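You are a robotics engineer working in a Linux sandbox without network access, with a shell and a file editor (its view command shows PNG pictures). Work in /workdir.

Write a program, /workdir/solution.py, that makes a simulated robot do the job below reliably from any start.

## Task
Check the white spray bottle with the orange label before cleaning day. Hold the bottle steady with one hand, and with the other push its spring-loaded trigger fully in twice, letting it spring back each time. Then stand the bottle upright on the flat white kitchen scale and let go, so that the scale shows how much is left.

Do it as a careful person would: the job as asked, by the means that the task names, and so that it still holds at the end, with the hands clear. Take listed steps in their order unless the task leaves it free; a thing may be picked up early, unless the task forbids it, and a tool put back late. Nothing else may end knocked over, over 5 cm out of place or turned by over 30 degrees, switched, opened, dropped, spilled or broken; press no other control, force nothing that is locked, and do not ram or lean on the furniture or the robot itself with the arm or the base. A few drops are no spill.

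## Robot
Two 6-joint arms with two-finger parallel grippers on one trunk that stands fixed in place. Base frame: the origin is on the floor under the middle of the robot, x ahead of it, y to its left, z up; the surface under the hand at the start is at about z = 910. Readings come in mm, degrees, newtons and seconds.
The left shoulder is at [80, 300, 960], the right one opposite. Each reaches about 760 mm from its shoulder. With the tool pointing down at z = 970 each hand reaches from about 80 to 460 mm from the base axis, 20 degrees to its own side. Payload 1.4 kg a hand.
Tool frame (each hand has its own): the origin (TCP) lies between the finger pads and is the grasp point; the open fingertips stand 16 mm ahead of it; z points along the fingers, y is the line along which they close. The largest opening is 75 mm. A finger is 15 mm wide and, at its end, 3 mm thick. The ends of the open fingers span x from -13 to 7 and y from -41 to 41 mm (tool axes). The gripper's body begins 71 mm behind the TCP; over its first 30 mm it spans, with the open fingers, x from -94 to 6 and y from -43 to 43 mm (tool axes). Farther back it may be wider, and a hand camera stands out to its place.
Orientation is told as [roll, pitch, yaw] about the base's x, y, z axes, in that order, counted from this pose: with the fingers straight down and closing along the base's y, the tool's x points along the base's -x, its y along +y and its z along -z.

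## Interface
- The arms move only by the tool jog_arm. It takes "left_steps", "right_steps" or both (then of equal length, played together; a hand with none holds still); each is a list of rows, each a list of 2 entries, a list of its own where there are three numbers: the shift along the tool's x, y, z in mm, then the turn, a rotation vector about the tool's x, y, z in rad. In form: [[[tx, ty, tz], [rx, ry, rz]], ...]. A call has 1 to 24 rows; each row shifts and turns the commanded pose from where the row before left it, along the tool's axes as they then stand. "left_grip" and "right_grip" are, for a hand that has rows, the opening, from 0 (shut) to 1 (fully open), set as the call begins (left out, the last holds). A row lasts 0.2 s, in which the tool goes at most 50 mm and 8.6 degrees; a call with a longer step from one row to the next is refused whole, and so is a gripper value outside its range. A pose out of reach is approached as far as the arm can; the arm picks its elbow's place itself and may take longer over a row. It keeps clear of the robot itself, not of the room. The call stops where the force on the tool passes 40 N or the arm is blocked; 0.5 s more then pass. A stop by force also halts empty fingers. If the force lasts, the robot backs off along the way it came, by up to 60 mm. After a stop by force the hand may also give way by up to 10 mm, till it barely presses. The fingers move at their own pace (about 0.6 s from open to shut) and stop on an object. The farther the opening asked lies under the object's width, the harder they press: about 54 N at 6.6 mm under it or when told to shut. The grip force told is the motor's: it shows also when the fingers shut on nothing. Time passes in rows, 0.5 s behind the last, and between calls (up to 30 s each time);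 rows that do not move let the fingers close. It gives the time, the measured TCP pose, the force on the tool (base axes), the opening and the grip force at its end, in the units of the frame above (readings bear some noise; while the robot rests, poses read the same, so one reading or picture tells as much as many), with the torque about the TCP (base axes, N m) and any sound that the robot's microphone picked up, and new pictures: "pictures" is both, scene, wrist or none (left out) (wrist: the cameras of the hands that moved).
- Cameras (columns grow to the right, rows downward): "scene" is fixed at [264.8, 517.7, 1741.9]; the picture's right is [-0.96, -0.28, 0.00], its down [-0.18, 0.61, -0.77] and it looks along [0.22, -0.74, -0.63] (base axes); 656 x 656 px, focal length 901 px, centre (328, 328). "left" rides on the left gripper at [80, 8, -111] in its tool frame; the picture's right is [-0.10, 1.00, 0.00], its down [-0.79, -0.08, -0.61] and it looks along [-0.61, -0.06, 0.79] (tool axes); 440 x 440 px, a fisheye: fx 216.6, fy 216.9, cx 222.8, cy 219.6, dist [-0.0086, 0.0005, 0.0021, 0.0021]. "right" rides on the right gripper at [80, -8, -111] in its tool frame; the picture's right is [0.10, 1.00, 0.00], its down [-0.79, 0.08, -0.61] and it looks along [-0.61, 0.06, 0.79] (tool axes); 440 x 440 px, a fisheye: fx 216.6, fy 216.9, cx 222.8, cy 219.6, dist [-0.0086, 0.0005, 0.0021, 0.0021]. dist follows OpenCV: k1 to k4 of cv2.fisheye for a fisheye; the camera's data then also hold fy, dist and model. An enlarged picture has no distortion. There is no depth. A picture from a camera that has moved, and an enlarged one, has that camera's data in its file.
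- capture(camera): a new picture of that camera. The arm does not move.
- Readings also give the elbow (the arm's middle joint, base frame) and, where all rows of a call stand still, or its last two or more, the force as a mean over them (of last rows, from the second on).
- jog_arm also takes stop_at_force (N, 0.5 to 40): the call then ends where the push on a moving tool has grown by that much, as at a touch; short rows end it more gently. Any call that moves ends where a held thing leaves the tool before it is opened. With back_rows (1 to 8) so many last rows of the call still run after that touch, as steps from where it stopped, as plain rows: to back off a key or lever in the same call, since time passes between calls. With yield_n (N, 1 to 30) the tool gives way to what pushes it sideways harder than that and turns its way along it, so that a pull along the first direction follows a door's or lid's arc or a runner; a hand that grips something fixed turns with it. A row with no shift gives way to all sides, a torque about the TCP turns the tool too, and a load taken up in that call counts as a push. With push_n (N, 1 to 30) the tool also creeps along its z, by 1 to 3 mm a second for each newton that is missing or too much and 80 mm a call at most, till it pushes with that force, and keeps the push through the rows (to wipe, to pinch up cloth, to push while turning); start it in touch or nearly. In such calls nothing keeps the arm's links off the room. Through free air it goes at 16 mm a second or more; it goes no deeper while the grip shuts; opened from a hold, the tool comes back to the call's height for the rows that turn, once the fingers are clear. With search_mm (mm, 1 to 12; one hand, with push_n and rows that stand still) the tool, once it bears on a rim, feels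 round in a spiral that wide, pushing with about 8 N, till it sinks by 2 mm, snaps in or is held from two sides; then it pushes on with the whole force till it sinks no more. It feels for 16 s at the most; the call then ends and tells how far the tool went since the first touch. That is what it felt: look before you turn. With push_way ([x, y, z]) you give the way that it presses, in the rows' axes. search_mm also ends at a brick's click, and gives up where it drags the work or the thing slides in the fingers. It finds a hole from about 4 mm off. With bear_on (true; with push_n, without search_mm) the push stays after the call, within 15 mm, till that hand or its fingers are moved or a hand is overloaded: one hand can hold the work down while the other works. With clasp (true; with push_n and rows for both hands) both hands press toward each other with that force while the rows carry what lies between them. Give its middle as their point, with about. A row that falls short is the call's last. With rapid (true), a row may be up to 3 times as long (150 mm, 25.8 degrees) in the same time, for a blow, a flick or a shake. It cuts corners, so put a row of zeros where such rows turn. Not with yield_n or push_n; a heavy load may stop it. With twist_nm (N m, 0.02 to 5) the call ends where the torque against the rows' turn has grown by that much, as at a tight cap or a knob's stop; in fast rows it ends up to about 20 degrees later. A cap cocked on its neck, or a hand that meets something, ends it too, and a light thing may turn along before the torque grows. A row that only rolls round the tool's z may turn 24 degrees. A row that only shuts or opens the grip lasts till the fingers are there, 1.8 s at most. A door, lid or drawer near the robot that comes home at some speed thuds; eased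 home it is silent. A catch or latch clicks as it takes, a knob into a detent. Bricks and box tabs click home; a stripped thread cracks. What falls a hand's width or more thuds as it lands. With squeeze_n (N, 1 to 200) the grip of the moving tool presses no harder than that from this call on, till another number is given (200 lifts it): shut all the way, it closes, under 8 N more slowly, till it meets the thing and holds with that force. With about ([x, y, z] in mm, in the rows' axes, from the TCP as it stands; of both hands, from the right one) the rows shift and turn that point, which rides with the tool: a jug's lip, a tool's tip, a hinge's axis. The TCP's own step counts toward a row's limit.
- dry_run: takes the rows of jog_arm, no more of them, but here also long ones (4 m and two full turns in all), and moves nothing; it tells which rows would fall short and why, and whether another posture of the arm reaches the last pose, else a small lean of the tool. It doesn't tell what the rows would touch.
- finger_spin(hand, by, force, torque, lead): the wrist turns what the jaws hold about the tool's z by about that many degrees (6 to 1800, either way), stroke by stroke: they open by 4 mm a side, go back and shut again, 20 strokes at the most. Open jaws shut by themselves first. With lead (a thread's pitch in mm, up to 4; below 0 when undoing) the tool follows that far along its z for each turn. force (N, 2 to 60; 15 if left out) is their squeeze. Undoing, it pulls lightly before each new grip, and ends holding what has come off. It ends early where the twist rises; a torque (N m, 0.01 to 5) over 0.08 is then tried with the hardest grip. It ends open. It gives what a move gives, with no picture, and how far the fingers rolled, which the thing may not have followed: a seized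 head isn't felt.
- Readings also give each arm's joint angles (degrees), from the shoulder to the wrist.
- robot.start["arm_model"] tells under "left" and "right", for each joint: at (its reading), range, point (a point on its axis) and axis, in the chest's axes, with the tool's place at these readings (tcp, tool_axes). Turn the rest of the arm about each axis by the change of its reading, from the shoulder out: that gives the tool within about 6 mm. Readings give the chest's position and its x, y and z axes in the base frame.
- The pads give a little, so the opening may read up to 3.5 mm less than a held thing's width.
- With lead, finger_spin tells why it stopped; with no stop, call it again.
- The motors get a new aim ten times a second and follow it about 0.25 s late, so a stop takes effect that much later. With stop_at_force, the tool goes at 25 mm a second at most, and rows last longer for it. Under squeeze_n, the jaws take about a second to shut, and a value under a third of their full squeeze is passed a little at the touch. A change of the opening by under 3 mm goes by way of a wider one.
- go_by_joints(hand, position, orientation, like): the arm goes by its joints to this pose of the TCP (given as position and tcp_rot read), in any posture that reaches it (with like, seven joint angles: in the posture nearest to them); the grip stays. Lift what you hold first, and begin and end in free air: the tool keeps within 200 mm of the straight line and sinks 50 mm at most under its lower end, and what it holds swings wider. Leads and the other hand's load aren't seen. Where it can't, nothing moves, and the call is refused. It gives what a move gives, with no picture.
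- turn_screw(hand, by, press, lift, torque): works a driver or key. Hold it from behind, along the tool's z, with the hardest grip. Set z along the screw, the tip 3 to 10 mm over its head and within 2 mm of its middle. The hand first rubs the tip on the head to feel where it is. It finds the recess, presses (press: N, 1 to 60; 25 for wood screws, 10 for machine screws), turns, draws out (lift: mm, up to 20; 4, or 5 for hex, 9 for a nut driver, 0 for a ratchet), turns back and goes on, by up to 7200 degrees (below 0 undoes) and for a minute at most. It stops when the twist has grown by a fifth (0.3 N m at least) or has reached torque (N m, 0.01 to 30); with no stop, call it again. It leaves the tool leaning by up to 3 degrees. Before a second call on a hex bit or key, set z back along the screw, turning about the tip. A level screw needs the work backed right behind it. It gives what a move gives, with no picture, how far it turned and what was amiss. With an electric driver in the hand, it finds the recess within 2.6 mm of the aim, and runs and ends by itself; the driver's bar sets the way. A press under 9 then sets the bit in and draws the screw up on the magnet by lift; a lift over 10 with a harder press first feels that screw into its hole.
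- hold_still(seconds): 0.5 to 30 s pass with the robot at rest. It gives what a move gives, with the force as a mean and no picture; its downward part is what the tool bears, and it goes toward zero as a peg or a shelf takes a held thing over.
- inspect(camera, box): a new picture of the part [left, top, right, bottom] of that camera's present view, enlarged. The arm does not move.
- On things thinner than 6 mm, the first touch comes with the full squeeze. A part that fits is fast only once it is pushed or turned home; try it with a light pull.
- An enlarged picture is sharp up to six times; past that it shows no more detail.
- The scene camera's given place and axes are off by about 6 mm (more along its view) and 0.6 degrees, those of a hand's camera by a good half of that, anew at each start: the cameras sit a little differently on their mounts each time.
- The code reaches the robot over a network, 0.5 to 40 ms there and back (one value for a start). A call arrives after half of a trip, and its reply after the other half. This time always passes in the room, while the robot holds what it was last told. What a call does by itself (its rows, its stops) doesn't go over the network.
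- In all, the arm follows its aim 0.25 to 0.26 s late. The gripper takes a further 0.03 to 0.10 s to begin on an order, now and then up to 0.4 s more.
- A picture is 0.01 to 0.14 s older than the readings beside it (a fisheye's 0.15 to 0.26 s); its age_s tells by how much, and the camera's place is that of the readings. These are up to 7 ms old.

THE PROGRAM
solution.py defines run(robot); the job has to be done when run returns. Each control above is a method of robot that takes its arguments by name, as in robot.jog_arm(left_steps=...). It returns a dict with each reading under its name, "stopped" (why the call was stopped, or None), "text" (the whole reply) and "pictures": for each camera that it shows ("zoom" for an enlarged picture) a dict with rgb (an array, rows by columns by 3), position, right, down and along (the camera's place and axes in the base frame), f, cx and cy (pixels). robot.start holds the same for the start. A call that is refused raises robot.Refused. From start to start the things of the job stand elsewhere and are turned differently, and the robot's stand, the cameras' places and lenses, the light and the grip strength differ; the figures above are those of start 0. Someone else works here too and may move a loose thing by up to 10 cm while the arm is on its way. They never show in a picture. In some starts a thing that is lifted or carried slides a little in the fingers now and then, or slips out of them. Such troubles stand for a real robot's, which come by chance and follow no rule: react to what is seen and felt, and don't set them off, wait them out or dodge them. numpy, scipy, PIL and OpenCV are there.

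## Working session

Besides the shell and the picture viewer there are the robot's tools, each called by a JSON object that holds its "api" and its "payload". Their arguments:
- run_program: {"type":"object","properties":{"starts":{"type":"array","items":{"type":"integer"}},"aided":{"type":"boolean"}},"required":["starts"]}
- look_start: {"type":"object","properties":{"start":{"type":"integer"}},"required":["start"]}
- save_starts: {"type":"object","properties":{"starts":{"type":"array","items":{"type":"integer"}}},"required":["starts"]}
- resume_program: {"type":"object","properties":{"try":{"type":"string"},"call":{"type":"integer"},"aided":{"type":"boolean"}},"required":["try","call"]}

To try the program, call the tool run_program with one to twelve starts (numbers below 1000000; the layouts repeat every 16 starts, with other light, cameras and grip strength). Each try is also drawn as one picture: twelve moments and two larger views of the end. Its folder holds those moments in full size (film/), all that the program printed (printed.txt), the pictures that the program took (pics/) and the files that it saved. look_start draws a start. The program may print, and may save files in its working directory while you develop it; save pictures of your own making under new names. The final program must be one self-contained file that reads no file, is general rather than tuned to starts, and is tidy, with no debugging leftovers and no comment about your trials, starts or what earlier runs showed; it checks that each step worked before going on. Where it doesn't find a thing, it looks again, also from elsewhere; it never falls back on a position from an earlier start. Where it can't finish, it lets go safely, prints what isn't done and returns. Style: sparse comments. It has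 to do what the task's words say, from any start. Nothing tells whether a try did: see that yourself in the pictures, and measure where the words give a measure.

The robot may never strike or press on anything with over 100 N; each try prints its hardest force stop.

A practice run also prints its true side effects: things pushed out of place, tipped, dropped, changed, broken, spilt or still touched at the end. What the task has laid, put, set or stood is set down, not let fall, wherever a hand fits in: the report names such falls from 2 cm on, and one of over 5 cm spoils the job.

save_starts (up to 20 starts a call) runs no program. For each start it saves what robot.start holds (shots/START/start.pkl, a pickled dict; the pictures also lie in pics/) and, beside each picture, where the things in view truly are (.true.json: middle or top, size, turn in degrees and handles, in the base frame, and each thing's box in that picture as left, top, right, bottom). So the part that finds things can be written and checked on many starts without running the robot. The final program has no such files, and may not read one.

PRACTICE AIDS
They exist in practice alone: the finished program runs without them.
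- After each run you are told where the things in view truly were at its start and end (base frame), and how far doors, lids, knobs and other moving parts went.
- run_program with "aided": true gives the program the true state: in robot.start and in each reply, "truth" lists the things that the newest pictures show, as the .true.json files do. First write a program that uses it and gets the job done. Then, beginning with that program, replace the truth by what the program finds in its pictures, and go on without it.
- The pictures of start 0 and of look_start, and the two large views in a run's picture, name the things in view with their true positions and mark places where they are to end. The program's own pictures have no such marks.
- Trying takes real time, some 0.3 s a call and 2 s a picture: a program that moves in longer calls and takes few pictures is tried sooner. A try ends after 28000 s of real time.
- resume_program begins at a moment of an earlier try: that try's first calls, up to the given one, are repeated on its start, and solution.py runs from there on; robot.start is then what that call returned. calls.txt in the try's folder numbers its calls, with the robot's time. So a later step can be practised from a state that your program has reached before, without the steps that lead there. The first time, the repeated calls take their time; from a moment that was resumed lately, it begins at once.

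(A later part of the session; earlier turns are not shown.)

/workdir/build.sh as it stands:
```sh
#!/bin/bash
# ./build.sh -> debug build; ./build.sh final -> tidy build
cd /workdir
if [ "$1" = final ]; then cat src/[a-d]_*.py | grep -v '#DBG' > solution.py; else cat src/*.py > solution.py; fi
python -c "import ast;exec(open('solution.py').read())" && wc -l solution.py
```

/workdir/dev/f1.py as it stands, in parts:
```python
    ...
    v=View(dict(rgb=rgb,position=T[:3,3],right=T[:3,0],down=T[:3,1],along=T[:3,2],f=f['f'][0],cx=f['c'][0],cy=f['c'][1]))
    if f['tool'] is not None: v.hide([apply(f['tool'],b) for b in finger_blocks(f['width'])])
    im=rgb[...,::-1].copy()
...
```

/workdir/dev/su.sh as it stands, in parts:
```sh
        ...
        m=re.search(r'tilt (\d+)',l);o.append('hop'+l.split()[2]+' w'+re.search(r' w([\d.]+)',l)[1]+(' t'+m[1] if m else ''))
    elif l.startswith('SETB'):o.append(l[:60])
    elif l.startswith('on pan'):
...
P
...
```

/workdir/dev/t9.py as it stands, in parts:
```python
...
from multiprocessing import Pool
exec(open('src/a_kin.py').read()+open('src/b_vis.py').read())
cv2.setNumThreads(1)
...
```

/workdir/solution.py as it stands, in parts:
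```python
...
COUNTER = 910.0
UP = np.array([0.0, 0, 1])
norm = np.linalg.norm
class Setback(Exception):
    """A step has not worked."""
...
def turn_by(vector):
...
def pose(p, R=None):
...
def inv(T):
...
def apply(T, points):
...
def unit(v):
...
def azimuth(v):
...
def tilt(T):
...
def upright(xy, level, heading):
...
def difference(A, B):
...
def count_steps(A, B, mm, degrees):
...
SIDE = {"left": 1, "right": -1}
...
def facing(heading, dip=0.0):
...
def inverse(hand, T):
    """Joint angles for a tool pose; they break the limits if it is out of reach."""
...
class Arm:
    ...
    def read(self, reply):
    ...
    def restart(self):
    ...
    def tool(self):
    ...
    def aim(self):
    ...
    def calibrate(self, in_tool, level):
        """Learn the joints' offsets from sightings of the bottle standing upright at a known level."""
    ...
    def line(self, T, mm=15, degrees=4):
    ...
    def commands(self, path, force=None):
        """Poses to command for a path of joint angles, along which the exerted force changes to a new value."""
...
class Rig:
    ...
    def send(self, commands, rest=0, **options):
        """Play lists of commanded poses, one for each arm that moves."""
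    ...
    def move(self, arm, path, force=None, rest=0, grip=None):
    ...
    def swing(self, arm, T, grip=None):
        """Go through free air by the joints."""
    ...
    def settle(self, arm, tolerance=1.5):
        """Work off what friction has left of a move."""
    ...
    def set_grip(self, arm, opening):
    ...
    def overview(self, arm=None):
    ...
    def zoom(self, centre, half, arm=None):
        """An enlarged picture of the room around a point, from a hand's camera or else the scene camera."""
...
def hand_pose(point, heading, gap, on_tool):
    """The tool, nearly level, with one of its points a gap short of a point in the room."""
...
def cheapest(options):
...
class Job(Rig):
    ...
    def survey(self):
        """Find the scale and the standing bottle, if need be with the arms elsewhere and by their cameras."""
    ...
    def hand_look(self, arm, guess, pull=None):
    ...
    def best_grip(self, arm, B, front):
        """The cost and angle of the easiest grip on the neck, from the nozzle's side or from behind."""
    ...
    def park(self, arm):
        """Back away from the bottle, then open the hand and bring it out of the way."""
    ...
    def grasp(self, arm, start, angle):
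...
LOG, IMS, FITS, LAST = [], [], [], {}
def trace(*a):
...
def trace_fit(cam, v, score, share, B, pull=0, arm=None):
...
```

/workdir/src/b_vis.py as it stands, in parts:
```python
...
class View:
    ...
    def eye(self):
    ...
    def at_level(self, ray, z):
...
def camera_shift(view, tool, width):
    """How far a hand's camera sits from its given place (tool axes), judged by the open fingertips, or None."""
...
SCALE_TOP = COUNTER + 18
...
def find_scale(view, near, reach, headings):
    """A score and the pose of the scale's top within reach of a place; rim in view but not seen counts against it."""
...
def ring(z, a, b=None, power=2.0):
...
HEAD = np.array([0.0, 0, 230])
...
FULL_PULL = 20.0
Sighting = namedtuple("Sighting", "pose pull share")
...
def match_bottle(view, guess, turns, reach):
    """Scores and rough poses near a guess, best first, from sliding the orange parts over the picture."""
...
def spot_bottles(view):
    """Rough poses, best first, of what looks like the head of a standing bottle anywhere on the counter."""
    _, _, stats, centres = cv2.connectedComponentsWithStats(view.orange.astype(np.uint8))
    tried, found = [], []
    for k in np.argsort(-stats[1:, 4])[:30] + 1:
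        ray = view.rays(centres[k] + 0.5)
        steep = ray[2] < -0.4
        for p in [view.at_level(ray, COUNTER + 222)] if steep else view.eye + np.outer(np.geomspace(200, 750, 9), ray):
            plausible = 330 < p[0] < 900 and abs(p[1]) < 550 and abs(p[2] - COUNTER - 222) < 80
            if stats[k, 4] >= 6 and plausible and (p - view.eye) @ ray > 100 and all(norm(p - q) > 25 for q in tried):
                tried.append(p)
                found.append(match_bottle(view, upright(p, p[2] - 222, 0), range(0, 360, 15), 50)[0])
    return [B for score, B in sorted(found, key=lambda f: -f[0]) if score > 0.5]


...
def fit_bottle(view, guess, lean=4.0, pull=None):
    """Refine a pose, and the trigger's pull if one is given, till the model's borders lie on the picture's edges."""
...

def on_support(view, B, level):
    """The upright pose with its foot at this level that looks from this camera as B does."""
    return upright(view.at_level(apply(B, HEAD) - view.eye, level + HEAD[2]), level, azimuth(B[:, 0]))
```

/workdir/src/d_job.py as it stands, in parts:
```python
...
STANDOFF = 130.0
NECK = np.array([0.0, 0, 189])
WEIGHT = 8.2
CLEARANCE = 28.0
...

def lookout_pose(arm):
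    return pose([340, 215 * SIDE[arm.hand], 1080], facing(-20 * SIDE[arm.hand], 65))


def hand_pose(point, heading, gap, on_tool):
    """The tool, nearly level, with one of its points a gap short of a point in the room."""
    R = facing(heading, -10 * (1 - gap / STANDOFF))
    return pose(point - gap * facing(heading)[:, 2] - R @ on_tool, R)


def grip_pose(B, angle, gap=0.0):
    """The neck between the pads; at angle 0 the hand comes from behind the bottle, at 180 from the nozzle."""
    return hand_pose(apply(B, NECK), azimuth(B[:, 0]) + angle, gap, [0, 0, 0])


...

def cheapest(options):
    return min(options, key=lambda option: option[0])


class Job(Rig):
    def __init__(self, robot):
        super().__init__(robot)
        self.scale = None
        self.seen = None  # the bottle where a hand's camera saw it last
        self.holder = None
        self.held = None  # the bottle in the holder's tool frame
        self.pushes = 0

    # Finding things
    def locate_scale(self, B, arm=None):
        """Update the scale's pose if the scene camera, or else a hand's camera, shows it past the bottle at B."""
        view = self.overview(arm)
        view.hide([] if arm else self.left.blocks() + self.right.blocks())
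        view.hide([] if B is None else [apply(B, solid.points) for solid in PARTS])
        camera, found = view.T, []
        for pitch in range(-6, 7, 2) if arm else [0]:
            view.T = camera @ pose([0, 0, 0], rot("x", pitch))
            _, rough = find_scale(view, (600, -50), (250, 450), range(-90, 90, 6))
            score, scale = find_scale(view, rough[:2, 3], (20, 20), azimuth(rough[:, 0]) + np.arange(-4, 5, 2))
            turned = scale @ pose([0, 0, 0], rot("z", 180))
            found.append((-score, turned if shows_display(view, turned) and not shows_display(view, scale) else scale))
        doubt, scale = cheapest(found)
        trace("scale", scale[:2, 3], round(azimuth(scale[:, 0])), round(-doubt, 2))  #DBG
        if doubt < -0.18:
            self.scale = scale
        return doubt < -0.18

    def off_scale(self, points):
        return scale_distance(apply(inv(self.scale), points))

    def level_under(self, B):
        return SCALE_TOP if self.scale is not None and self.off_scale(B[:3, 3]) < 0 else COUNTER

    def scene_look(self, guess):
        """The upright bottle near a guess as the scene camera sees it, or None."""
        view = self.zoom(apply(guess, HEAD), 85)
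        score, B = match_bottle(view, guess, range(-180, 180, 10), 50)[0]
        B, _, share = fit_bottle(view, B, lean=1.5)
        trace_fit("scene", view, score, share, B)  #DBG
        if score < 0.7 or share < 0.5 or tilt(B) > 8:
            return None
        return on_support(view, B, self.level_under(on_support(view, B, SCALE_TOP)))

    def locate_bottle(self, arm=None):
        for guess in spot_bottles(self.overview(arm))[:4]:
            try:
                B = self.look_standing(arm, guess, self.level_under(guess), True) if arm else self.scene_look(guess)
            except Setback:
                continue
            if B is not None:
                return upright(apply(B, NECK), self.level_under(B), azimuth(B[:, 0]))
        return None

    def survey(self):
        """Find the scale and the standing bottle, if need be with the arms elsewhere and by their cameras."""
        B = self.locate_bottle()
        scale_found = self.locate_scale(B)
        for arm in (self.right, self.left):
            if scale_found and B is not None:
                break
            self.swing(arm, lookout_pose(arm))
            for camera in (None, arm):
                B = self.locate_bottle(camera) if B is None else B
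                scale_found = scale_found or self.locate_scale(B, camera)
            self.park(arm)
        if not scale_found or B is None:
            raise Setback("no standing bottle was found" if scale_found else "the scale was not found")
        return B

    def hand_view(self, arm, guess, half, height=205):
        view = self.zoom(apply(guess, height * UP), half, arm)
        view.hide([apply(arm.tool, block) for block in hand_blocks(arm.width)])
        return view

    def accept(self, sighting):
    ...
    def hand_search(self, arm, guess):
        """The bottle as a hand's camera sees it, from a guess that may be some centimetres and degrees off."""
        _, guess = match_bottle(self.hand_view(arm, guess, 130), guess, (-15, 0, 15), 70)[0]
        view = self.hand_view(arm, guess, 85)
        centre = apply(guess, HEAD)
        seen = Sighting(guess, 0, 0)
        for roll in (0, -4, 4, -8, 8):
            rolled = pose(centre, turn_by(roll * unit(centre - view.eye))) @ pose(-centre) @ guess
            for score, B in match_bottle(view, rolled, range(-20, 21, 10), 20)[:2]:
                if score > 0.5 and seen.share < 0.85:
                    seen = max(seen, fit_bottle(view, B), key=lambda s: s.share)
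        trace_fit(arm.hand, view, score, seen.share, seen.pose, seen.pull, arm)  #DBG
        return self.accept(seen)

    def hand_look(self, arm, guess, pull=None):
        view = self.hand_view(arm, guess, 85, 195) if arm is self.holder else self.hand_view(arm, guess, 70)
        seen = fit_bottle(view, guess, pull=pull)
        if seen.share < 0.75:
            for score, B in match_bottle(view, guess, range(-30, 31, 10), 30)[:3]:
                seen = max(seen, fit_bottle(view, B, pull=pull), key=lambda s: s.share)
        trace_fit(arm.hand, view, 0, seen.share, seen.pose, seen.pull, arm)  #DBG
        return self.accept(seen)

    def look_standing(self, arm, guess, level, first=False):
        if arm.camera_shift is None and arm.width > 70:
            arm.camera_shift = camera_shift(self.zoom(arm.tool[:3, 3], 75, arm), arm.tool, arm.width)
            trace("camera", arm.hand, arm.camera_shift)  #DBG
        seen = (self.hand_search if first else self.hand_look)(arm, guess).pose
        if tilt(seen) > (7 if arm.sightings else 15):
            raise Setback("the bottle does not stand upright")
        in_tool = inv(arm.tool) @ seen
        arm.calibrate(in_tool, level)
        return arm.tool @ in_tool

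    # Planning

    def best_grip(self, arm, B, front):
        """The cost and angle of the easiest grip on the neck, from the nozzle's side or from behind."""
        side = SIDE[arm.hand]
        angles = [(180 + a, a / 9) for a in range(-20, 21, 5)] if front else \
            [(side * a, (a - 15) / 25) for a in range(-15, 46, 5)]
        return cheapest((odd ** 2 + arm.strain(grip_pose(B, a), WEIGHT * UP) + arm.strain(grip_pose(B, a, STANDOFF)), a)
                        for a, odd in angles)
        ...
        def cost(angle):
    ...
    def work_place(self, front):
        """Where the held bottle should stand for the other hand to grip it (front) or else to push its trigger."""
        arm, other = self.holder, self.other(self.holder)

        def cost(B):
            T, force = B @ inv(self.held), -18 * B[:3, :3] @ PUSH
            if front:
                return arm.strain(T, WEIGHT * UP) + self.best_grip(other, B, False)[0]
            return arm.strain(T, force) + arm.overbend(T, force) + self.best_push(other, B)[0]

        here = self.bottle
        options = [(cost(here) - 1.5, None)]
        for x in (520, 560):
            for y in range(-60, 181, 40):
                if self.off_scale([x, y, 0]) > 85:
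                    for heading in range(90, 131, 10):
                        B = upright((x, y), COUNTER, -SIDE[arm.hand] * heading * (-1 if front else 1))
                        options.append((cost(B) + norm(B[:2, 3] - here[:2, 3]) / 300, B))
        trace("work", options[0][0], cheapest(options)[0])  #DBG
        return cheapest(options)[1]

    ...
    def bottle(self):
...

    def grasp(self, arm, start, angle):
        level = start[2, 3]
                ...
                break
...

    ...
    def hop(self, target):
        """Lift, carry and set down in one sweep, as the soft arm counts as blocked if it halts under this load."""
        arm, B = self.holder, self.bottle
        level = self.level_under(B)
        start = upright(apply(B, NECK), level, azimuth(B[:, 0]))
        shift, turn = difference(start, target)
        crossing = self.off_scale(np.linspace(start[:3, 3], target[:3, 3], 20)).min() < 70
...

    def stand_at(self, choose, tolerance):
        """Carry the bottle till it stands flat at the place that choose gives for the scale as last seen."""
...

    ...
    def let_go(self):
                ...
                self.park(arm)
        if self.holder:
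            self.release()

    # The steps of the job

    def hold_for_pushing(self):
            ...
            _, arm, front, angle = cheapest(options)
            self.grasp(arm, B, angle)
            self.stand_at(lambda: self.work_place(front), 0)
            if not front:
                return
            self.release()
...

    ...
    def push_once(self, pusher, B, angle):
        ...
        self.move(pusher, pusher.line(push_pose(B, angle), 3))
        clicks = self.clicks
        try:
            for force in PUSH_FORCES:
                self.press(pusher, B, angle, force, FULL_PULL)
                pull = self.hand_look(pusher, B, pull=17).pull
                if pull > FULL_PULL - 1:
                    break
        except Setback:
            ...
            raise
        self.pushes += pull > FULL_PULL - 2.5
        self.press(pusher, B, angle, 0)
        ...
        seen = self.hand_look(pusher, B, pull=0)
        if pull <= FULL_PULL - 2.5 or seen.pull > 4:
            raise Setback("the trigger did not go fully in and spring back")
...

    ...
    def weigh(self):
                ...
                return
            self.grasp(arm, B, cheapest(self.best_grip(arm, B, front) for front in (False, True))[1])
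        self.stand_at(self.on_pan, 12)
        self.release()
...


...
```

View /tmp/a.png

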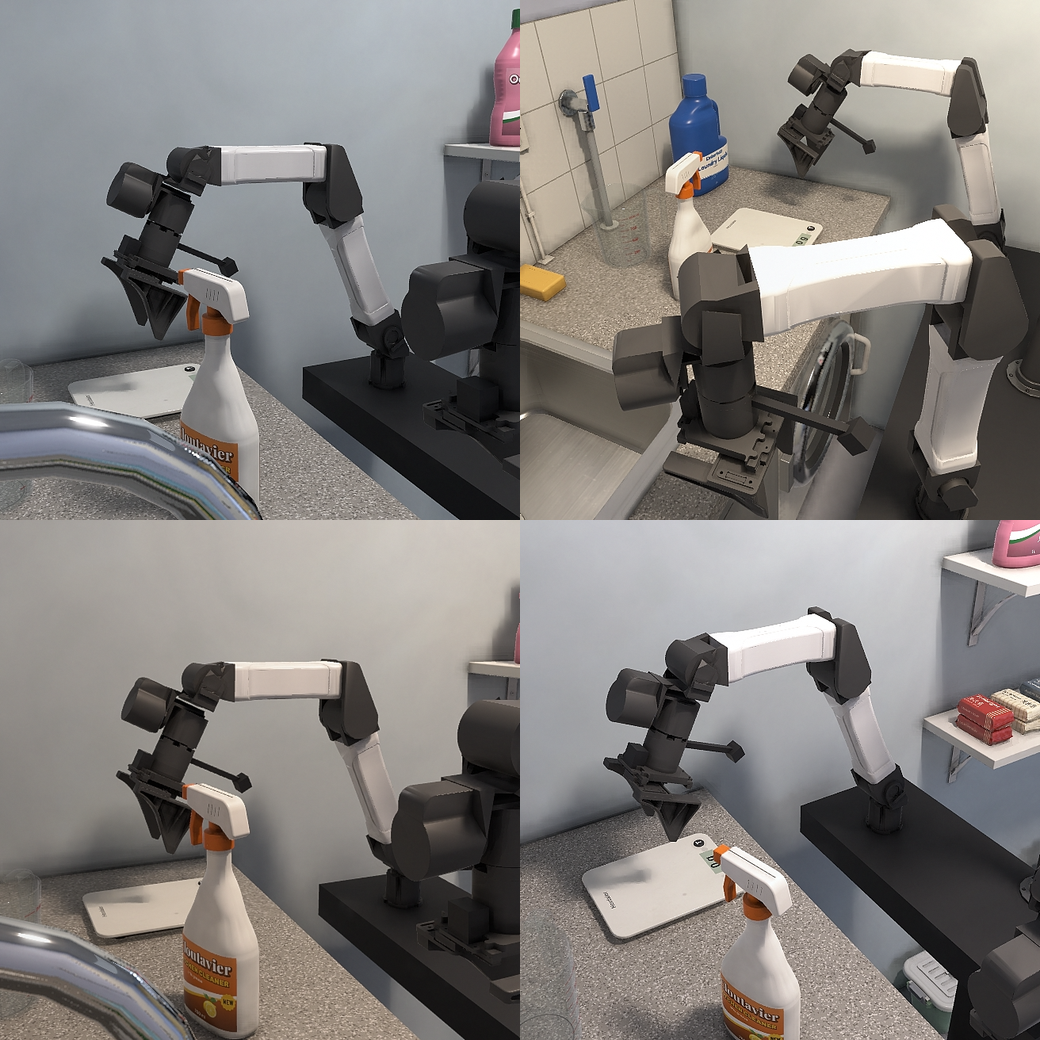

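```bash
cd /workdir && sed -i 's/finger_blocks/hand_blocks/' dev/f1.py && python dev/f1.py /tmp/b.png 020_start18:5 020_start28:18 && python - <<'E'
import cv2,numpy as np
row=np.hstack([cv2.resize(cv2.imread('/workdir/runs/020_start18/pics/'+f),(500,500),interpolation=cv2.INTER_AREA) for f in ('088_scene.png','092_right.png')])
cv2.imwrite('/tmp/a.png',np.vstack([cv2.imread('/tmp/b.png'),row]))
E
```

```text
(no output)
```

View /tmp/a.png

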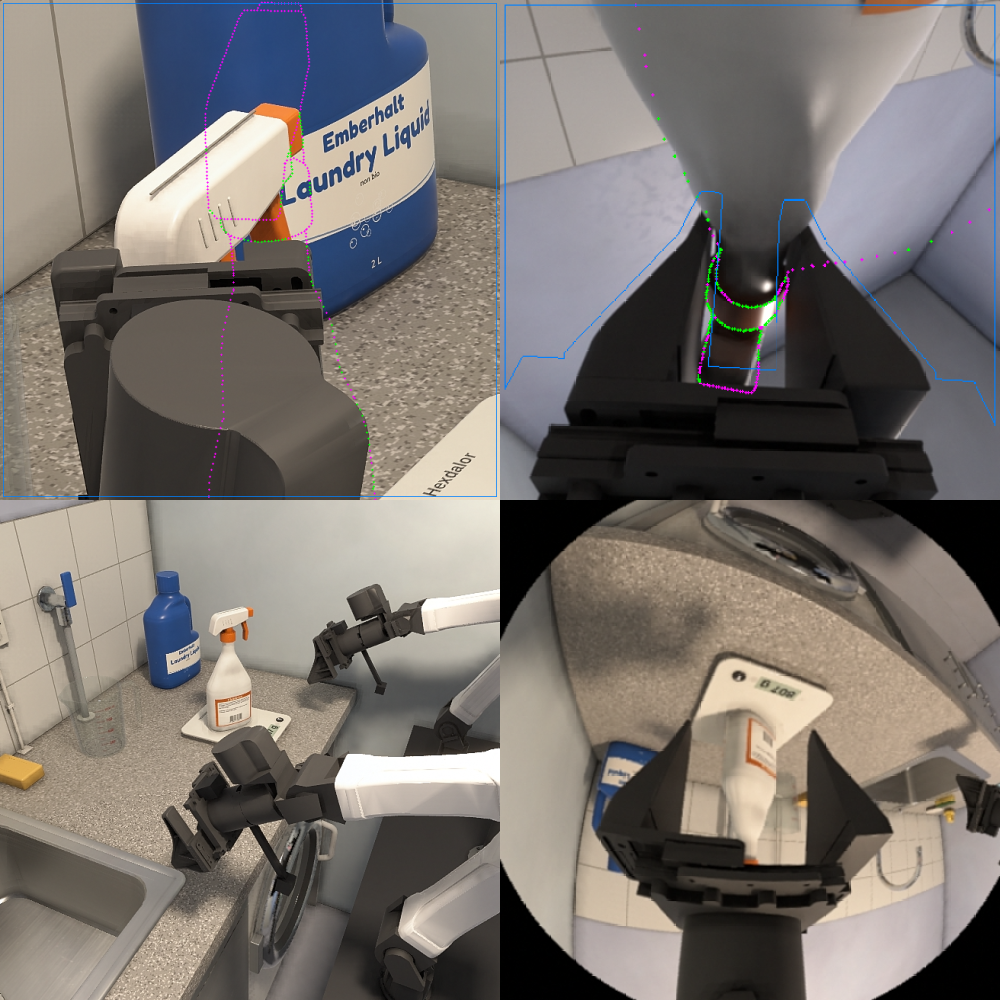

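```bash
cd /workdir && cat > dev/e8.py <<'E'

def run2(robot, job):
    for arm in job.arms: job.park(arm)
    B = job.survey(); arm = job.right
    angle = cheapest(job.best_grip(arm, B, f) for f in (False, True))[1]
    job.grasp(arm, B, angle)
    B = job.bottle; job.holder = None
    out = []
    for depth in (0, 6):
        for z in (177, 180, 183, 186, 189, 193, 198, 206):
            job.set_grip(arm, 1)
            for k in range(2):
                B = job.hand_look(arm, B).pose
                job.move(arm, arm.line(hand_pose(apply(B, z * UP), azimuth(B[:, 0]) + angle, 0, [0, 0, depth])), rest=2)
            B = job.hand_look(arm, B).pose
            at = apply(inv(B) @ arm.tool, [0, 0, depth])
            job.set_grip(arm, 0)
            out.append(f"d{depth} {at} w {arm.width} moved {apply(inv(B) @ arm.tool, [0, 0, depth]) - at}")
    LOG[:] = out
E
cat src/*.py dev/e8.py > solution.py
```

```text
(no output)
```

{"api": "run_program", "payload": {"starts": [7], "aided": true}}

```text
start 7: the program ran to its end; ended at 123 s after 128 calls; force stops 0; side effects: spray is still touched; picture: runs/021_start7/film.png
truly, at the start (base frame, mm): spray bottle middle [549.0, 4.0, 1045.0], turned -112.0 degrees; spray bottle trigger middle [562.0, 38.0, 1135.0], turned to -0.0 degrees (shut 0.0, open 20.0); kitchen scale pan top [528.0, -203.0, 928.0], turned -90.0 degrees; kitchen scale tare button middle [424.0, -258.0, 929.0], slid to -0.0 (shut 0.0, open 2.0); kitchen scale middle [510.0, -203.0, 919.0], turned -90.0 degrees; laundry detergent middle [810.0, -330.0, 1051.0], turned -98.0 degrees; lid middle [810.0, -330.0, 1176.0], turned -98.0 degrees; measuring jug middle [750.0, -33.0, 982.0], turned -120.0 degrees; washing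 machine soap drawer middle [475.0, 44.0, 770.0], slid to 0.0 (shut 0.0, open 200.0)
truly, at the end (base frame, mm): spray bottle middle [546.0, 4.0, 1045.0], turned -117.0 degrees; spray bottle trigger middle [563.0, 37.0, 1135.0], turned to -0.0 degrees (shut 0.0, open 20.0); kitchen scale pan top [528.0, -203.0, 928.0], turned -90.0 degrees; measuring jug middle [750.0, -33.0, 982.0], turned -120.0 degrees; kitchen scale middle [510.0, -203.0, 919.0], turned -90.0 degrees; kitchen scale tare button middle [424.0, -258.0, 929.0], slid to -0.0 (shut 0.0, open 2.0); washing machine soap drawer middle [475.0, 44.0, 770.0], slid to 0.0 (shut 0.0, open 200.0); washer inlet tap middle [873.0, -50.0, 1227.0], turned to 90.0 degrees (shut 0.0, open 90.0); bare soap bar middle [850.0, 147.0, 924.0], turned -180.0 degrees; washer mains rocker middle [927.0, 120.0, 1193.0], turned to 7.0 degrees (shut -7.0, open 7.0); lid middle [810.0, -330.0, 1176.0], turned -98.0 degrees; laundry detergent middle [810.0, -330.0, 1051.0], turned -98.0 degrees
truly, parts that move: spray bottle trigger turns from 0 (shut) to 20 (open) degrees: -0 at the start, -0 to -0 on the way, -0 at the end; kitchen scale tare button slides from 0 (shut) to 2 (open) mm: -0 at the start, -0 to -0 on the way, -0 at the end; washing machine soap drawer slides from 0 (shut) to 200 (open) mm: 0 at the start, 0 to 0 on the way, 0 at the end; washer inlet tap turns from 0 (shut) to 90 (open) degrees: 90 at the start, 90 to 90 on the way, 90 at the end; washer mains rocker turns from -7 (shut) to 7 (open) degrees: 7 at the start, 7 to 7 on the way, 7 at the end
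```

```bash
cd /workdir && tail -16 runs/021_start7/trace.txt | cut -c1-100
```

```text
d0 [ -1.    1.9 174.9] w 34.4 moved [ 0.1 -1.2  0.4]
d0 [ -0.2  -0.  176.4] w 33.8 moved [ 0.1 -0.2 -0. ]
d0 [ -1.    0.7 181.6] w 32.3 moved [-0.1 -0.  -1.1]
d0 [ -1.8  -0.9 183.5] w 30.6 moved [ 0.3  0.9 -0.1]
d0 [ -0.1   0.  186.9] w 30.1 moved [-0.2 -0.1 -0.1]
d0 [  0.1  -0.  192.5] w 31.7 moved [0.  0.4 0.4]
d0 [ -0.4   1.1 195.6] w 32.5 moved [ 0.4 -0.3  2.4]
d0 [  0.3   0.7 205.3] w 32.2 moved [ 0.1 -0.2  1.3]
d6 [ -0.4  -0.8 171.1] w 36.5 moved [0.1 0.2 0.2]
d6 [  0.2   0.6 180.8] w 32.2 moved [-0.1 -0.2  0.1]
d6 [  0.4   0.4 182.8] w 31.4 moved [0.  0.1 0.2]
d6 [  0.7   0.6 184.2] w 30.2 moved [-0.2 -0.8  1.2]
d6 [ -0.7   1.  191.2] w 29.2 moved [-0.3 -0.3  0.1]
d6 [ -1.2   1.2 190.1] w 29.1 moved [ 0.1 -0.3  2.7]
d6 [ -0.7   1.1 196.5] w 32.0 moved [-0.2  0.7  0.5]
d6 [ -1.1   2.3 204.5] w 32.4 moved [ 0.2 -0.8  0.7]
```

```bash
cd /workdir && cp -r src /tmp/src_020 && python - <<'E'
p='src/b_vis.py'; s=open(p).read()
s=s.replace('''        steep = ray[2] < -0.4
        for p in [view.at_level(ray, COUNTER + 222)] if steep else''','''        high = view.eye[2] > COUNTER + 400
        for p in [view.at_level(ray, COUNTER + 222)] if high else''')
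a=s.index("def on_support")
s=s[:a]+'''def search_bottle(view, guess, turns, reach, lean):
    """The best fit near a guess, which is also tried leaning to either side."""
    centre, seen = apply(guess, HEAD), Sighting(guess, 0, 0)
    for roll in (0, -4, 4, -8, 8, -14, 14, -20, 20):
        rolled = pose(centre, turn_by(roll * unit(centre - view.eye))) @ pose(-centre) @ guess
        for score, B in match_bottle(view, rolled, turns, reach)[:2]:
            if score > 0.5:
                seen = max(seen, fit_bottle(view, B, lean), key=lambda s: s.share)
            if seen.share > 0.85 - 0.015 * abs(roll):
                return seen
    return seen


def on_support(view, B, level):
    """The pose with its foot at this level that looks from this camera as B does."""
    sight = apply(B, HEAD) - view.eye
    return pose(sight * (level - B[2, 3]) / sight[2]) @ B
'''
open(p,'w').write(s)

p='src/d_job.py'; s=open(p).read()
def swap(start,end,new):
    global s
    a=s.index(start); b=s.index(end,a+1); s=s[:a]+new+s[b:]
s=s.replace("NECK = np.array([0.0, 0, 189])\n",'''NECK = np.array([0.0, 0, 188])
PADS = np.array([0.0, 0, 4])
NECK_OPENING = 0.31  # squeezes the neck, yet cannot catch the narrower head after a slip
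''')
swap("def lookout_pose","def hand_pose",'''def lookout_poses(arm):
    side = SIDE[arm.hand]
    return [pose([375, 290 * side, z], facing(-25 * side, dip)) for z, dip in ((1170, 18), (1080, 65))]


''')
s=s.replace("angle, gap, [0, 0, 0])","angle, gap, PADS)")
s=s.replace('''def cheapest''','''def straight(B, level):
    return upright(apply(B, NECK), level, azimuth(B[:, 0]))


def cheapest''')
s=s.replace('''        self.pushes = 0
''','''        self.stood = None  # where it last stood flat
        self.pushes = 0
''')
swap("        doubt, scale = cheapest(found)","    def off_scale",'''        doubt, scale = cheapest(found)
        trace("scale", scale[:2, 3], round(azimuth(scale[:, 0])), round(-doubt, 2))  #DBG
        if self.scale is not None and not arm and -doubt < 0.3:
            score, _ = find_scale(view, self.scale[:2, 3], (6, 6), [azimuth(self.scale[:, 0])])
            if score > max(0.08, -doubt - 0.06):
                return True
        if -doubt > 0.17:
            self.scale = scale
        return -doubt > 0.17

''')
swap("    def scene_look","    def hand_view",'''    def scene_look(self, guess):
        """The bottle near a guess as the scene camera sees it, or None."""
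        view = self.zoom(apply(guess, HEAD), 85)
        _, guess = match_bottle(view, guess, range(-180, 180, 10), 50)[0]
        B, _, share = search_bottle(view, guess, range(-20, 21, 10), 20, 1.5)
        trace_fit("scene", view, 0, share, B)  #DBG
        return on_support(view, B, self.level_under(on_support(view, B, SCALE_TOP))) if share > 0.55 else None

    def locate_bottle(self, arm=None):
        for guess in spot_bottles(self.overview(arm))[:4]:
            try:
                B = self.look_standing(arm, guess, self.level_under(guess), True) if arm else self.scene_look(guess)
            except Setback:
                continue
            if B is not None:
                return B if tilt(B) > 7 and not arm else straight(B, self.level_under(B))
        return None

    def survey(self):
        """Find the scale and the standing bottle, if need be with the arms elsewhere and by their cameras."""
        B = self.locate_bottle()
        scale_found = self.locate_scale(B)
        for arm in (self.right, self.left):
            for T in lookout_poses(arm):
                if B is None or not scale_found:
                    self.swing(arm, T)
                    for camera in (None, arm):
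                        B = self.locate_bottle(camera) if B is None else B
                        scale_found = scale_found or self.locate_scale(B, camera)
            self.park(arm)
        if B is None or not scale_found:
            raise Setback("no standing bottle was found" if scale_found else "the scale was not found")
        return B

''')
s=s.replace("half, height=205):","half):").replace("apply(guess, height * UP)","apply(guess, 205 * UP)")
swap("        _, guess = match_bottle(self.hand_view(arm, guess, 130)","        return self.accept(seen)",'''        _, guess = match_bottle(self.hand_view(arm, guess, 160), guess, (-15, 0, 15), 100)[0]
        view = self.hand_view(arm, guess, 85)
        seen = search_bottle(view, guess, range(-20, 21, 10), 20, 4)
        trace_fit(arm.hand, view, 0, seen.share, seen.pose, seen.pull, arm)  #DBG
''')
s=s.replace("self.hand_view(arm, guess, 85, 195) if arm is self.holder else self.hand_view(arm, guess, 70)","self.hand_view(arm, guess, 70)")
swap("    def look_standing","    # Planning",'''    def look_standing(self, arm, guess, level, first=False):
        """Look from a hand; if the bottle is known to stand flat at a level, that also corrects the arm's readings."""
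        if arm.camera_shift is None and arm.width > 70:
            arm.camera_shift = camera_shift(self.zoom(arm.tool[:3, 3], 75, arm), arm.tool, arm.width)
            trace("camera", arm.hand, arm.camera_shift)  #DBG
        seen = (self.hand_search if first else self.hand_look)(arm, guess).pose
        in_tool = inv(arm.tool) @ seen
        if level is not None:
            if tilt(seen) > (8 if arm.sightings else 15):
                raise Setback("the bottle does not stand upright")
            arm.calibrate(in_tool, level)
        return arm.tool @ in_tool

''')
s=s.replace("options = [(cost(here) - 1.5, None)]","options = [] if self.unsteady(here) else [(cost(here) - 1.5, here)]")
swap("    def grasp(self","    def hop",'''    def unsteady(self, B):
        """Whether the bottle leans or has its foot across the scale's rim."""
        foot = self.off_scale(apply(B, ring(0, 45, 24)))
        return tilt(B) > 7 or foot.min() < 0 < foot.max()

    def reach(self, arm, start, angle):
        """Bring the open fingers around the neck."""
        level = None if self.unsteady(start) else start[2, 3]
        self.swing(arm, grip_pose(start, angle, STANDOFF), grip=1)
        B = self.look_standing(arm, start, level, first=True)
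        for gap in (65, 0):
            self.move(arm, arm.line(grip_pose(B, angle, gap)), rest=2)
            self.settle(arm, 5)
            B = self.look_standing(arm, B, level)
        self.holder, self.held = arm, inv(arm.tool) @ B
        self.align(start)
        self.align(self.scene_look(start))

    def align(self, B):
        """Tie the holding arm's places to the scene camera's, which has the bottle at B."""
        if B is not None:
            self.holder.drift = self.holder.drift + (apply(B, NECK) - apply(self.bottle, NECK)) * [1, 1, 0]
            trace("drift", self.holder.drift, "offsets", self.holder.offsets)  #DBG

    def grip(self):
        """Shut the fingers on the neck, just under the wider collar."""
        arm = self.holder
        angle = azimuth(arm.aim[:, 2]) - azimuth(self.bottle[:, 0])
        for lower in (0, 3, -3):
            self.loosen()
            for _ in range(3):
                T = pose(-lower * UP) @ grip_pose(self.bottle, angle)
                if count_steps(arm.tool, T, 2.5, 4) == 1:
                    break
                self.move(arm, arm.line(T), rest=2)
                self.settle(arm, 2.5)
                self.held = inv(arm.tool) @ self.hand_look(arm, self.bottle).pose
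            self.set_grip(arm, NECK_OPENING)
            if arm.width < 31.3 or self.unsteady(self.bottle):
                break
        if self.unsteady(self.bottle) or not self.gripping():
            self.check_hold()
        else:
            self.stood = straight(self.bottle, self.level_under(self.bottle))

    def gripping(self):
        return self.holder is not None and 26.5 < self.holder.width < 36

    def check_hold(self):
        """Make sure that the neck is still held, and see how the bottle has turned in the fingers."""
        if not self.gripping():
            raise Setback("the bottle's neck is not between the fingers")
        seen = self.scene_look(self.bottle)
        if seen is not None:
            self.held = inv(self.holder.tool) @ pose(apply(self.bottle, NECK), seen[:3, :3]) @ pose(-NECK)
            self.align(seen)

    def open_hand(self):
        arm = self.holder
        if norm(difference(arm.tool, arm.aim)[0]) > 15:
            arm.restart()
        if arm.width < 70:
            self.set_grip(arm, 0.5)
            self.set_grip(arm, 1)

    def loosen(self):
        """Let the bottle settle on its foot between the open fingers, and see where it then stands."""
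        arm = self.holder
        if arm.width < 70:
            self.open_hand()
            B = self.look_standing(arm, self.bottle, self.level_under(self.bottle))
            self.held = inv(arm.tool) @ B
            self.align(self.scene_look(B))

''')
s=s.replace('''        arm, B = self.holder, self.bottle
        level = self.level_under(B)
        start = upright(apply(B, NECK), level, azimuth(B[:, 0]))
''','''        arm, B = self.holder, self.bottle
        level = self.level_under(B)
        start = straight(B, level)
''')
swap("    def stand_at","    # The steps",'''    def stand_at(self, choose):
        """Carry the bottle till it stands free at the place that choose gives for the scale as last seen."""
        for tolerance in (10, 10, 12, 15, 18, 18):
            self.locate_scale(self.bottle)
            if not self.unsteady(self.bottle):
                self.loosen()
            target = choose()
            if count_steps(straight(self.bottle, 0), straight(target, 0), tolerance, 15) == 1 and not self.gripping():
                return
            if not self.gripping():
                self.grip()
            self.hop(target)
            self.check_hold()
        raise Setback("the bottle has not come to stand where it should")

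    def release(self):
        self.open_hand()
        arm, self.seen, self.holder = self.holder, self.bottle, None
        self.park(arm)

    def let_go(self):
        """From any state: shed all force, see that the bottle can stand, open the hands and bring them clear."""
        if any(arm.force.any() for arm in self.arms):
            self.send({arm: arm.commands([arm.goal] * 6, np.zeros(3)) for arm in self.arms})
        for arm in self.arms:
            if arm is not self.holder:
                self.park(arm)
        if self.gripping() and self.stood is not None:
            self.check_hold()
            back, self.stood = self.stood, None
            if self.unsteady(self.bottle):
                self.hop(back)
        if self.holder:
            self.release()

''')
s=s.replace('''            self.grasp(arm, B, angle)
            self.stand_at(lambda: self.work_place(front), 0)
            if not front:
''','''            self.reach(arm, B, angle)
            self.stand_at(lambda: self.work_place(front))
            if not front:
                self.grip()
''')
s=s.replace("        clicks = self.clicks\n","        clicks, pull = self.clicks, 0\n")
s=s.replace('''                pull = self.hand_look(pusher, B, pull=17).pull
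                if pull > FULL_PULL - 1:
''','''                before, pull = pull, self.hand_look(pusher, B, pull=17).pull
                if pull > FULL_PULL - 1 or pull < before + 1:
''')
s=s.replace("self.pushes += pull > FULL_PULL - 2.5","full = pull > FULL_PULL - 4\n        self.pushes += full").replace("if pull <= FULL_PULL - 2.5 or seen.pull > 4:","if not full or seen.pull > 4:")
s=s.replace('''        if self.holder:
            self.check_hold()
        else:
            B = self.survey()''','''        if self.holder is None:
            B = self.survey()''')
s=s.replace("self.grasp(arm, B, cheapest","self.reach(arm, B, cheapest").replace("self.stand_at(self.on_pan, 12)","self.stand_at(self.on_pan)")
open(p,'w').write(s)
E
./build.sh; python - <<'E'
exec(open('/workdir/solution.py').read())
class A: hand='right'
for T in lookout_poses(A): print(inverse('right',T))
E
sed -i "s/elif l.startswith('SETB')/elif 'set_grip<grip' in l:o.append('g'+re.search(r' w([\\\\d.]+)',l)[1])\n    elif l.startswith('SETB')/; s/<\.25:/<.17:/" dev/su.sh
```

```text
1177 solution.py
[-15.5 -29.  109.1  33.1  38.2 -14.8]
[ -0.6   1.   81.   75.2  10.5 -23.4]
```

{"api": "run_program", "payload": {"starts": [26,24,28,30], "aided": true}}

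```text
start 26: the program ran to its end; ended at 130 s after 103 calls; force stops 0; side effects: none; picture: runs/022_start26/film.png
truly, at the start (base frame, mm): spray bottle middle [566.0, 40.0, 1045.0], turned 8.0 degrees; spray bottle trigger middle [529.0, 34.0, 1135.0], turned to -0.0 degrees (shut 0.0, open 20.0); kitchen scale pan top [578.0, -127.0, 928.0], turned -90.0 degrees; washing machine power button middle [442.0, -292.0, 760.0], slid to -0.0 (shut 0.0, open 2.0); kitchen scale tare button middle [474.0, -182.0, 929.0], slid to -0.0 (shut 0.0, open 2.0); washing machine start button middle [442.0, -397.0, 760.0], slid to -0.0 (shut 0.0, open 2.0); washing machine program dial middle [434.0, -137.0, 776.0], turned to 0.0 degrees (shut 0.0, open 315.0); kitchen scale middle [560.0, -127.0, 919.0], turned -90.0 degrees; washing machine soap drawer middle [525.0, 44.0, 770.0], slid to 0.0 (shut 0.0, open 200.0)
truly, at the end (base frame, mm): spray bottle middle [582.0, -121.0, 1063.0], turned -94.0 degrees; spray bottle trigger middle [584.0, -84.0, 1153.0], turned to -0.0 degrees (shut 0.0, open 20.0); kitchen scale pan top [578.0, -127.0, 928.0], turned -90.0 degrees; kitchen scale tare button middle [474.0, -182.0, 929.0], slid to -0.0 (shut 0.0, open 2.0); washing machine power button middle [442.0, -292.0, 760.0], slid to -0.0 (shut 0.0, open 2.0); kitchen scale middle [560.0, -127.0, 919.0], turned -90.0 degrees; washing machine start button middle [442.0, -397.0, 760.0], slid to -0.0 (shut 0.0, open 2.0); washing machine program dial middle [434.0, -137.0, 776.0], turned to 0.0 degrees (shut 0.0, open 315.0); washing machine soap drawer middle [525.0, 44.0, 770.0], slid to 0.0 (shut 0.0, open 200.0)
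truly, parts that move: spray bottle trigger turns from 0 (shut) to 20 (open) degrees: -0 at the start, -0 to 20 on the way, -0 at the end; washing machine power button slides from 0 (shut) to 2 (open) mm: -0 at the start, -0 to -0 on the way, -0 at the end; kitchen scale tare button slides from 0 (shut) to 2 (open) mm: -0 at the start, -0 to -0 on the way, -0 at the end; washing machine start button slides from 0 (shut) to 2 (open) mm: -0 at the start, -0 to -0 on the way, -0 at the end; washing machine program dial turns from 0 (shut) to 315 (open) degrees: 0 at the start, 0 to 0 on the way, 0 at the end; washing machine soap drawer slides from 0 (shut) to 200 (open) mm: 0 at the start, 0 to 0 on the way, 0 at the end; washer inlet tap turns from 0 (shut) to 90 (open) degrees: 90 at the start, 90 to 90 on the way, 90 at the end; washer mains rocker turns from -7 (shut) to 7 (open) degrees: 7 at the start, 7 to 7 on the way, 7 at the end
Done: the trigger was pushed twice and the bottle stands on the scale.

start 24: the program ran to its end; ended at 135 s after 109 calls; force stops 0; side effects: none; picture: runs/022_start24/film.png
truly, at the start (base frame, mm): spray bottle middle [555.0, 180.0, 1045.0], turned 137.0 degrees; spray bottle trigger middle [582.0, 155.0, 1135.0], turned to -0.0 degrees (shut 0.0, open 20.0); kitchen scale pan top [578.0, -138.0, 928.0], turned -90.0 degrees; washing machine power button middle [442.0, -342.0, 760.0], slid to -0.0 (shut 0.0, open 2.0); washing machine program dial middle [434.0, -187.0, 776.0], turned to 0.0 degrees (shut 0.0, open 315.0); kitchen scale tare button middle [474.0, -193.0, 929.0], slid to -0.0 (shut 0.0, open 2.0); washing machine start button middle [442.0, -447.0, 760.0], slid to -0.0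 (shut 0.0, open 2.0); kitchen scale middle [560.0, -138.0, 919.0], turned -90.0 degrees; washing machine soap drawer middle [525.0, -6.0, 770.0], slid to 0.0 (shut 0.0, open 200.0)
truly, at the end (base frame, mm): spray bottle middle [575.0, -138.0, 1063.0], turned 61.0 degrees; spray bottle trigger middle [558.0, -171.0, 1153.0], turned to -0.0 degrees (shut 0.0, open 20.0); kitchen scale pan top [578.0, -138.0, 928.0], turned -90.0 degrees; kitchen scale tare button middle [474.0, -193.0, 929.0], slid to -0.0 (shut 0.0, open 2.0); kitchen scale middle [560.0, -138.0, 919.0], turned -90.0 degrees; washing machine program dial middle [434.0, -187.0, 776.0], turned to 0.0 degrees (shut 0.0, open 315.0); washing machine power button middle [442.0, -342.0, 760.0], slid to -0.0 (shut 0.0, open 2.0); washing machine start button middle [442.0, -447.0, 760.0], slid to -0.0 (shut 0.0, open 2.0); washing machine soap drawer middle [525.0, -6.0, 770.0], slid to 0.0 (shut 0.0, open 200.0)
truly, parts that move: spray bottle trigger turns from 0 (shut) to 20 (open) degrees: -0 at the start, -0 to 20 on the way, -0 at the end; washing machine power button slides from 0 (shut) to 2 (open) mm: -0 at the start, -0 to -0 on the way, -0 at the end; washing machine program dial turns from 0 (shut) to 315 (open) degrees: 0 at the start, 0 to 0 on the way, 0 at the end; kitchen scale tare button slides from 0 (shut) to 2 (open) mm: -0 at the start, -0 to -0 on the way, -0 at the end; washing machine start button slides from 0 (shut) to 2 (open) mm: -0 at the start, -0 to -0 on the way, -0 at the end; washing machine soap drawer slides from 0 (shut) to 200 (open) mm: 0 at the start, 0 to 0 on the way, 0 at the end; tap spout turns from 0 (shut) to 60 (open) degrees: 0 at the start, 0 to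 0 on the way, 0 at the end; washer mains rocker turns from -7 (shut) to 7 (open) degrees: 7 at the start, 7 to 7 on the way, 7 at the end
Done: the trigger was pushed twice and the bottle stands on the scale.

start 28: the program ran to its end; ended at 100 s after 81 calls; force stops 0; side effects: none; picture: runs/022_start28/film.png
truly, at the start (base frame, mm): spray bottle middle [511.0, 40.0, 1045.0], turned -163.0 degrees; spray bottle trigger middle [546.0, 51.0, 1135.0], turned to -0.0 degrees (shut 0.0, open 20.0); kitchen scale pan top [528.0, -226.0, 928.0], turned -90.0 degrees; kitchen scale tare button middle [424.0, -281.0, 929.0], slid to -0.0 (shut 0.0, open 2.0); kitchen scale middle [510.0, -226.0, 919.0], turned -90.0 degrees; washing machine program dial middle [384.0, -187.0, 776.0], turned to 0.0 degrees (shut 0.0, open 315.0); laundry detergent middle [810.0, -380.0, 1051.0], turned -98.0 degrees; lid middle [810.0, -380.0, 1176.0], turned -98.0 degrees; measuring jug middle [750.0, -56.0, 982.0], turned -120.0 degrees; washing machine soap drawer middle [475.0, -6.0, 770.0], slid to 0.0 (shut 0.0, open 200.0)
truly, at the end (base frame, mm): spray bottle middle [530.0, -224.0, 1063.0], turned -132.0 degrees; spray bottle trigger middle [555.0, -197.0, 1153.0], turned to -0.0 degrees (shut 0.0, open 20.0); kitchen scale pan top [528.0, -226.0, 928.0], turned -90.0 degrees; kitchen scale tare button middle [424.0, -281.0, 929.0], slid to -0.0 (shut 0.0, open 2.0); kitchen scale middle [510.0, -226.0, 919.0], turned -90.0 degrees; washing machine program dial middle [384.0, -187.0, 776.0], turned to 0.0 degrees (shut 0.0, open 315.0); washing machine soap drawer middle [475.0, -6.0, 770.0], slid to 0.0 (shut 0.0, open 200.0);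 laundry detergent middle [810.0, -380.0, 1051.0], turned -98.0 degrees; measuring jug middle [750.0, -56.0, 982.0], turned -120.0 degrees
truly, parts that move: spray bottle trigger turns from 0 (shut) to 20 (open) degrees: -0 at the start, -0 to 20 on the way, -0 at the end; kitchen scale tare button slides from 0 (shut) to 2 (open) mm: -0 at the start, -0 to -0 on the way, -0 at the end; washing machine program dial turns from 0 (shut) to 315 (open) degrees: 0 at the start, 0 to 0 on the way, 0 at the end; washing machine soap drawer slides from 0 (shut) to 200 (open) mm: 0 at the start, 0 to 0 on the way, 0 at the end; washer inlet tap turns from 0 (shut) to 90 (open) degrees: 90 at the start, 90 to 90 on the way, 90 at the end; washer mains rocker turns from -7 (shut) to 7 (open) degrees: 7 at the start, 7 to 7 on the way, 7 at the end
Done: the trigger was pushed twice and the bottle stands on the scale.

start 30: the program ran to its end; ended at 119 s after 96 calls; force stops 0; side effects: none; picture: runs/022_start30/film.png
truly, at the start (base frame, mm): spray bottle middle [520.0, 27.0, 1045.0], turned 109.0 degrees; spray bottle trigger middle [532.0, -8.0, 1135.0], turned to -0.0 degrees (shut 0.0, open 20.0); kitchen scale pan top [528.0, -287.0, 928.0], turned -90.0 degrees; kitchen scale middle [510.0, -287.0, 919.0], turned -90.0 degrees; kitchen scale tare button middle [424.0, -342.0, 929.0], slid to -0.0 (shut 0.0, open 2.0); measuring jug middle [750.0, -118.0, 982.0], turned -120.0 degrees; laundry detergent middle [810.0, -380.0, 1051.0], turned -98.0 degrees; lid middle [810.0, -380.0, 1176.0], turned -98.0 degrees; washing machine soap drawer middle [475.0, -6.0, 770.0], slid to 0.0 (shut 0.0, open 200.0)
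truly, at the end (base frame, mm): spray bottle middle [523.0, -284.0, 1063.0], turned 34.0 degrees; spray bottle trigger middle [493.0, -304.0, 1153.0], turned to -0.0 degrees (shut 0.0, open 20.0); kitchen scale pan top [528.0, -287.0, 928.0], turned -90.0 degrees; kitchen scale tare button middle [424.0, -342.0, 929.0], slid to -0.0 (shut 0.0, open 2.0); kitchen scale middle [510.0, -287.0, 919.0], turned -90.0 degrees; washing machine power button middle [392.0, -342.0, 760.0], slid to -0.0 (shut 0.0, open 2.0); washing machine program dial middle [384.0, -187.0, 776.0], turned to 0.0 degrees (shut 0.0, open 315.0); washing machine start button middle [392.0, -447.0, 760.0], slid to -0.0 (shut 0.0, open 2.0); washing machine soap drawer middle [475.0, -6.0, 770.0], slid to 0.0 (shut 0.0, open 200.0); measuring jug middle [750.0, -118.0, 982.0], turned -120.0 degrees; laundry detergent middle [810.0, -380.0, 1051.0], turned -98.0 degrees
truly, parts that move: spray bottle trigger turns from 0 (shut) to 20 (open) degrees: -0 at the start, -0 to 20 on the way, -0 at the end; kitchen scale tare button slides from 0 (shut) to 2 (open) mm: -0 at the start, -0 to -0 on the way, -0 at the end; washing machine soap drawer slides from 0 (shut) to 200 (open) mm: 0 at the start, 0 to 0 on the way, 0 at the end; washer inlet tap turns from 0 (shut) to 90 (open) degrees: 90 at the start, 90 to 90 on the way, 90 at the end; washer mains rocker turns from -7 (shut) to 7 (open) degrees: 7 at the start, 7 to 7 on the way, 7 at the end; washing machine power button slides from 0 (shut) to 2 (open) mm: -0 at the start, -0 to -0 on the way, -0 at the end; washing machine program dial turns from 0 (shut) to 315 (open) degrees: 0 at the start, 0 to 0 on the way, 0 at the end; washing machine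 start button slides from 0 (shut) to 2 (open) mm: -0 at the start, -0 to -0 on the way, -0 at the end
Done: the trigger was pushed twice and the bottle stands on the scale.
```

```bash
cd /workdir && dev/su.sh 022
```

```text
022_start24: g30.2; hopl w30.4 t5; g31.0; P20.3/20.0; P20.2/20.0; g30.0; hopr w30.0 t0; pan [-1.7 -0.1 0. ]
022_start26: sc[552 400] -90 0.14; g29.8; hopl w29.3 t11; #5s=0.41; #7s=0.0; sc[ 566 -122] 0 0.16; g30.2; hopr w30.2 t1; g29.6; P19.5/20.0; P19.6/20.0; g30.0; hopr w30.0 t0; pan [1.4 6.1 0. ]
022_start28: sc[ 534 -212] -90 0.05; g30.4; hopr w30.4 t1; g30.0; P19.4/20.0; P19.4/20.0; g30.0; hopr w30.0 t0; pan [ 0.3 -3.2 0. ]
022_start30: g29.9; hopl w29.9 t1; #10s=0.0; g29.8; P8.6/20.0; P20.6/20.0; P20.8/20.0; g30.1; hopr w30.1 t0; pan [-1. 9.6 0. ]
```

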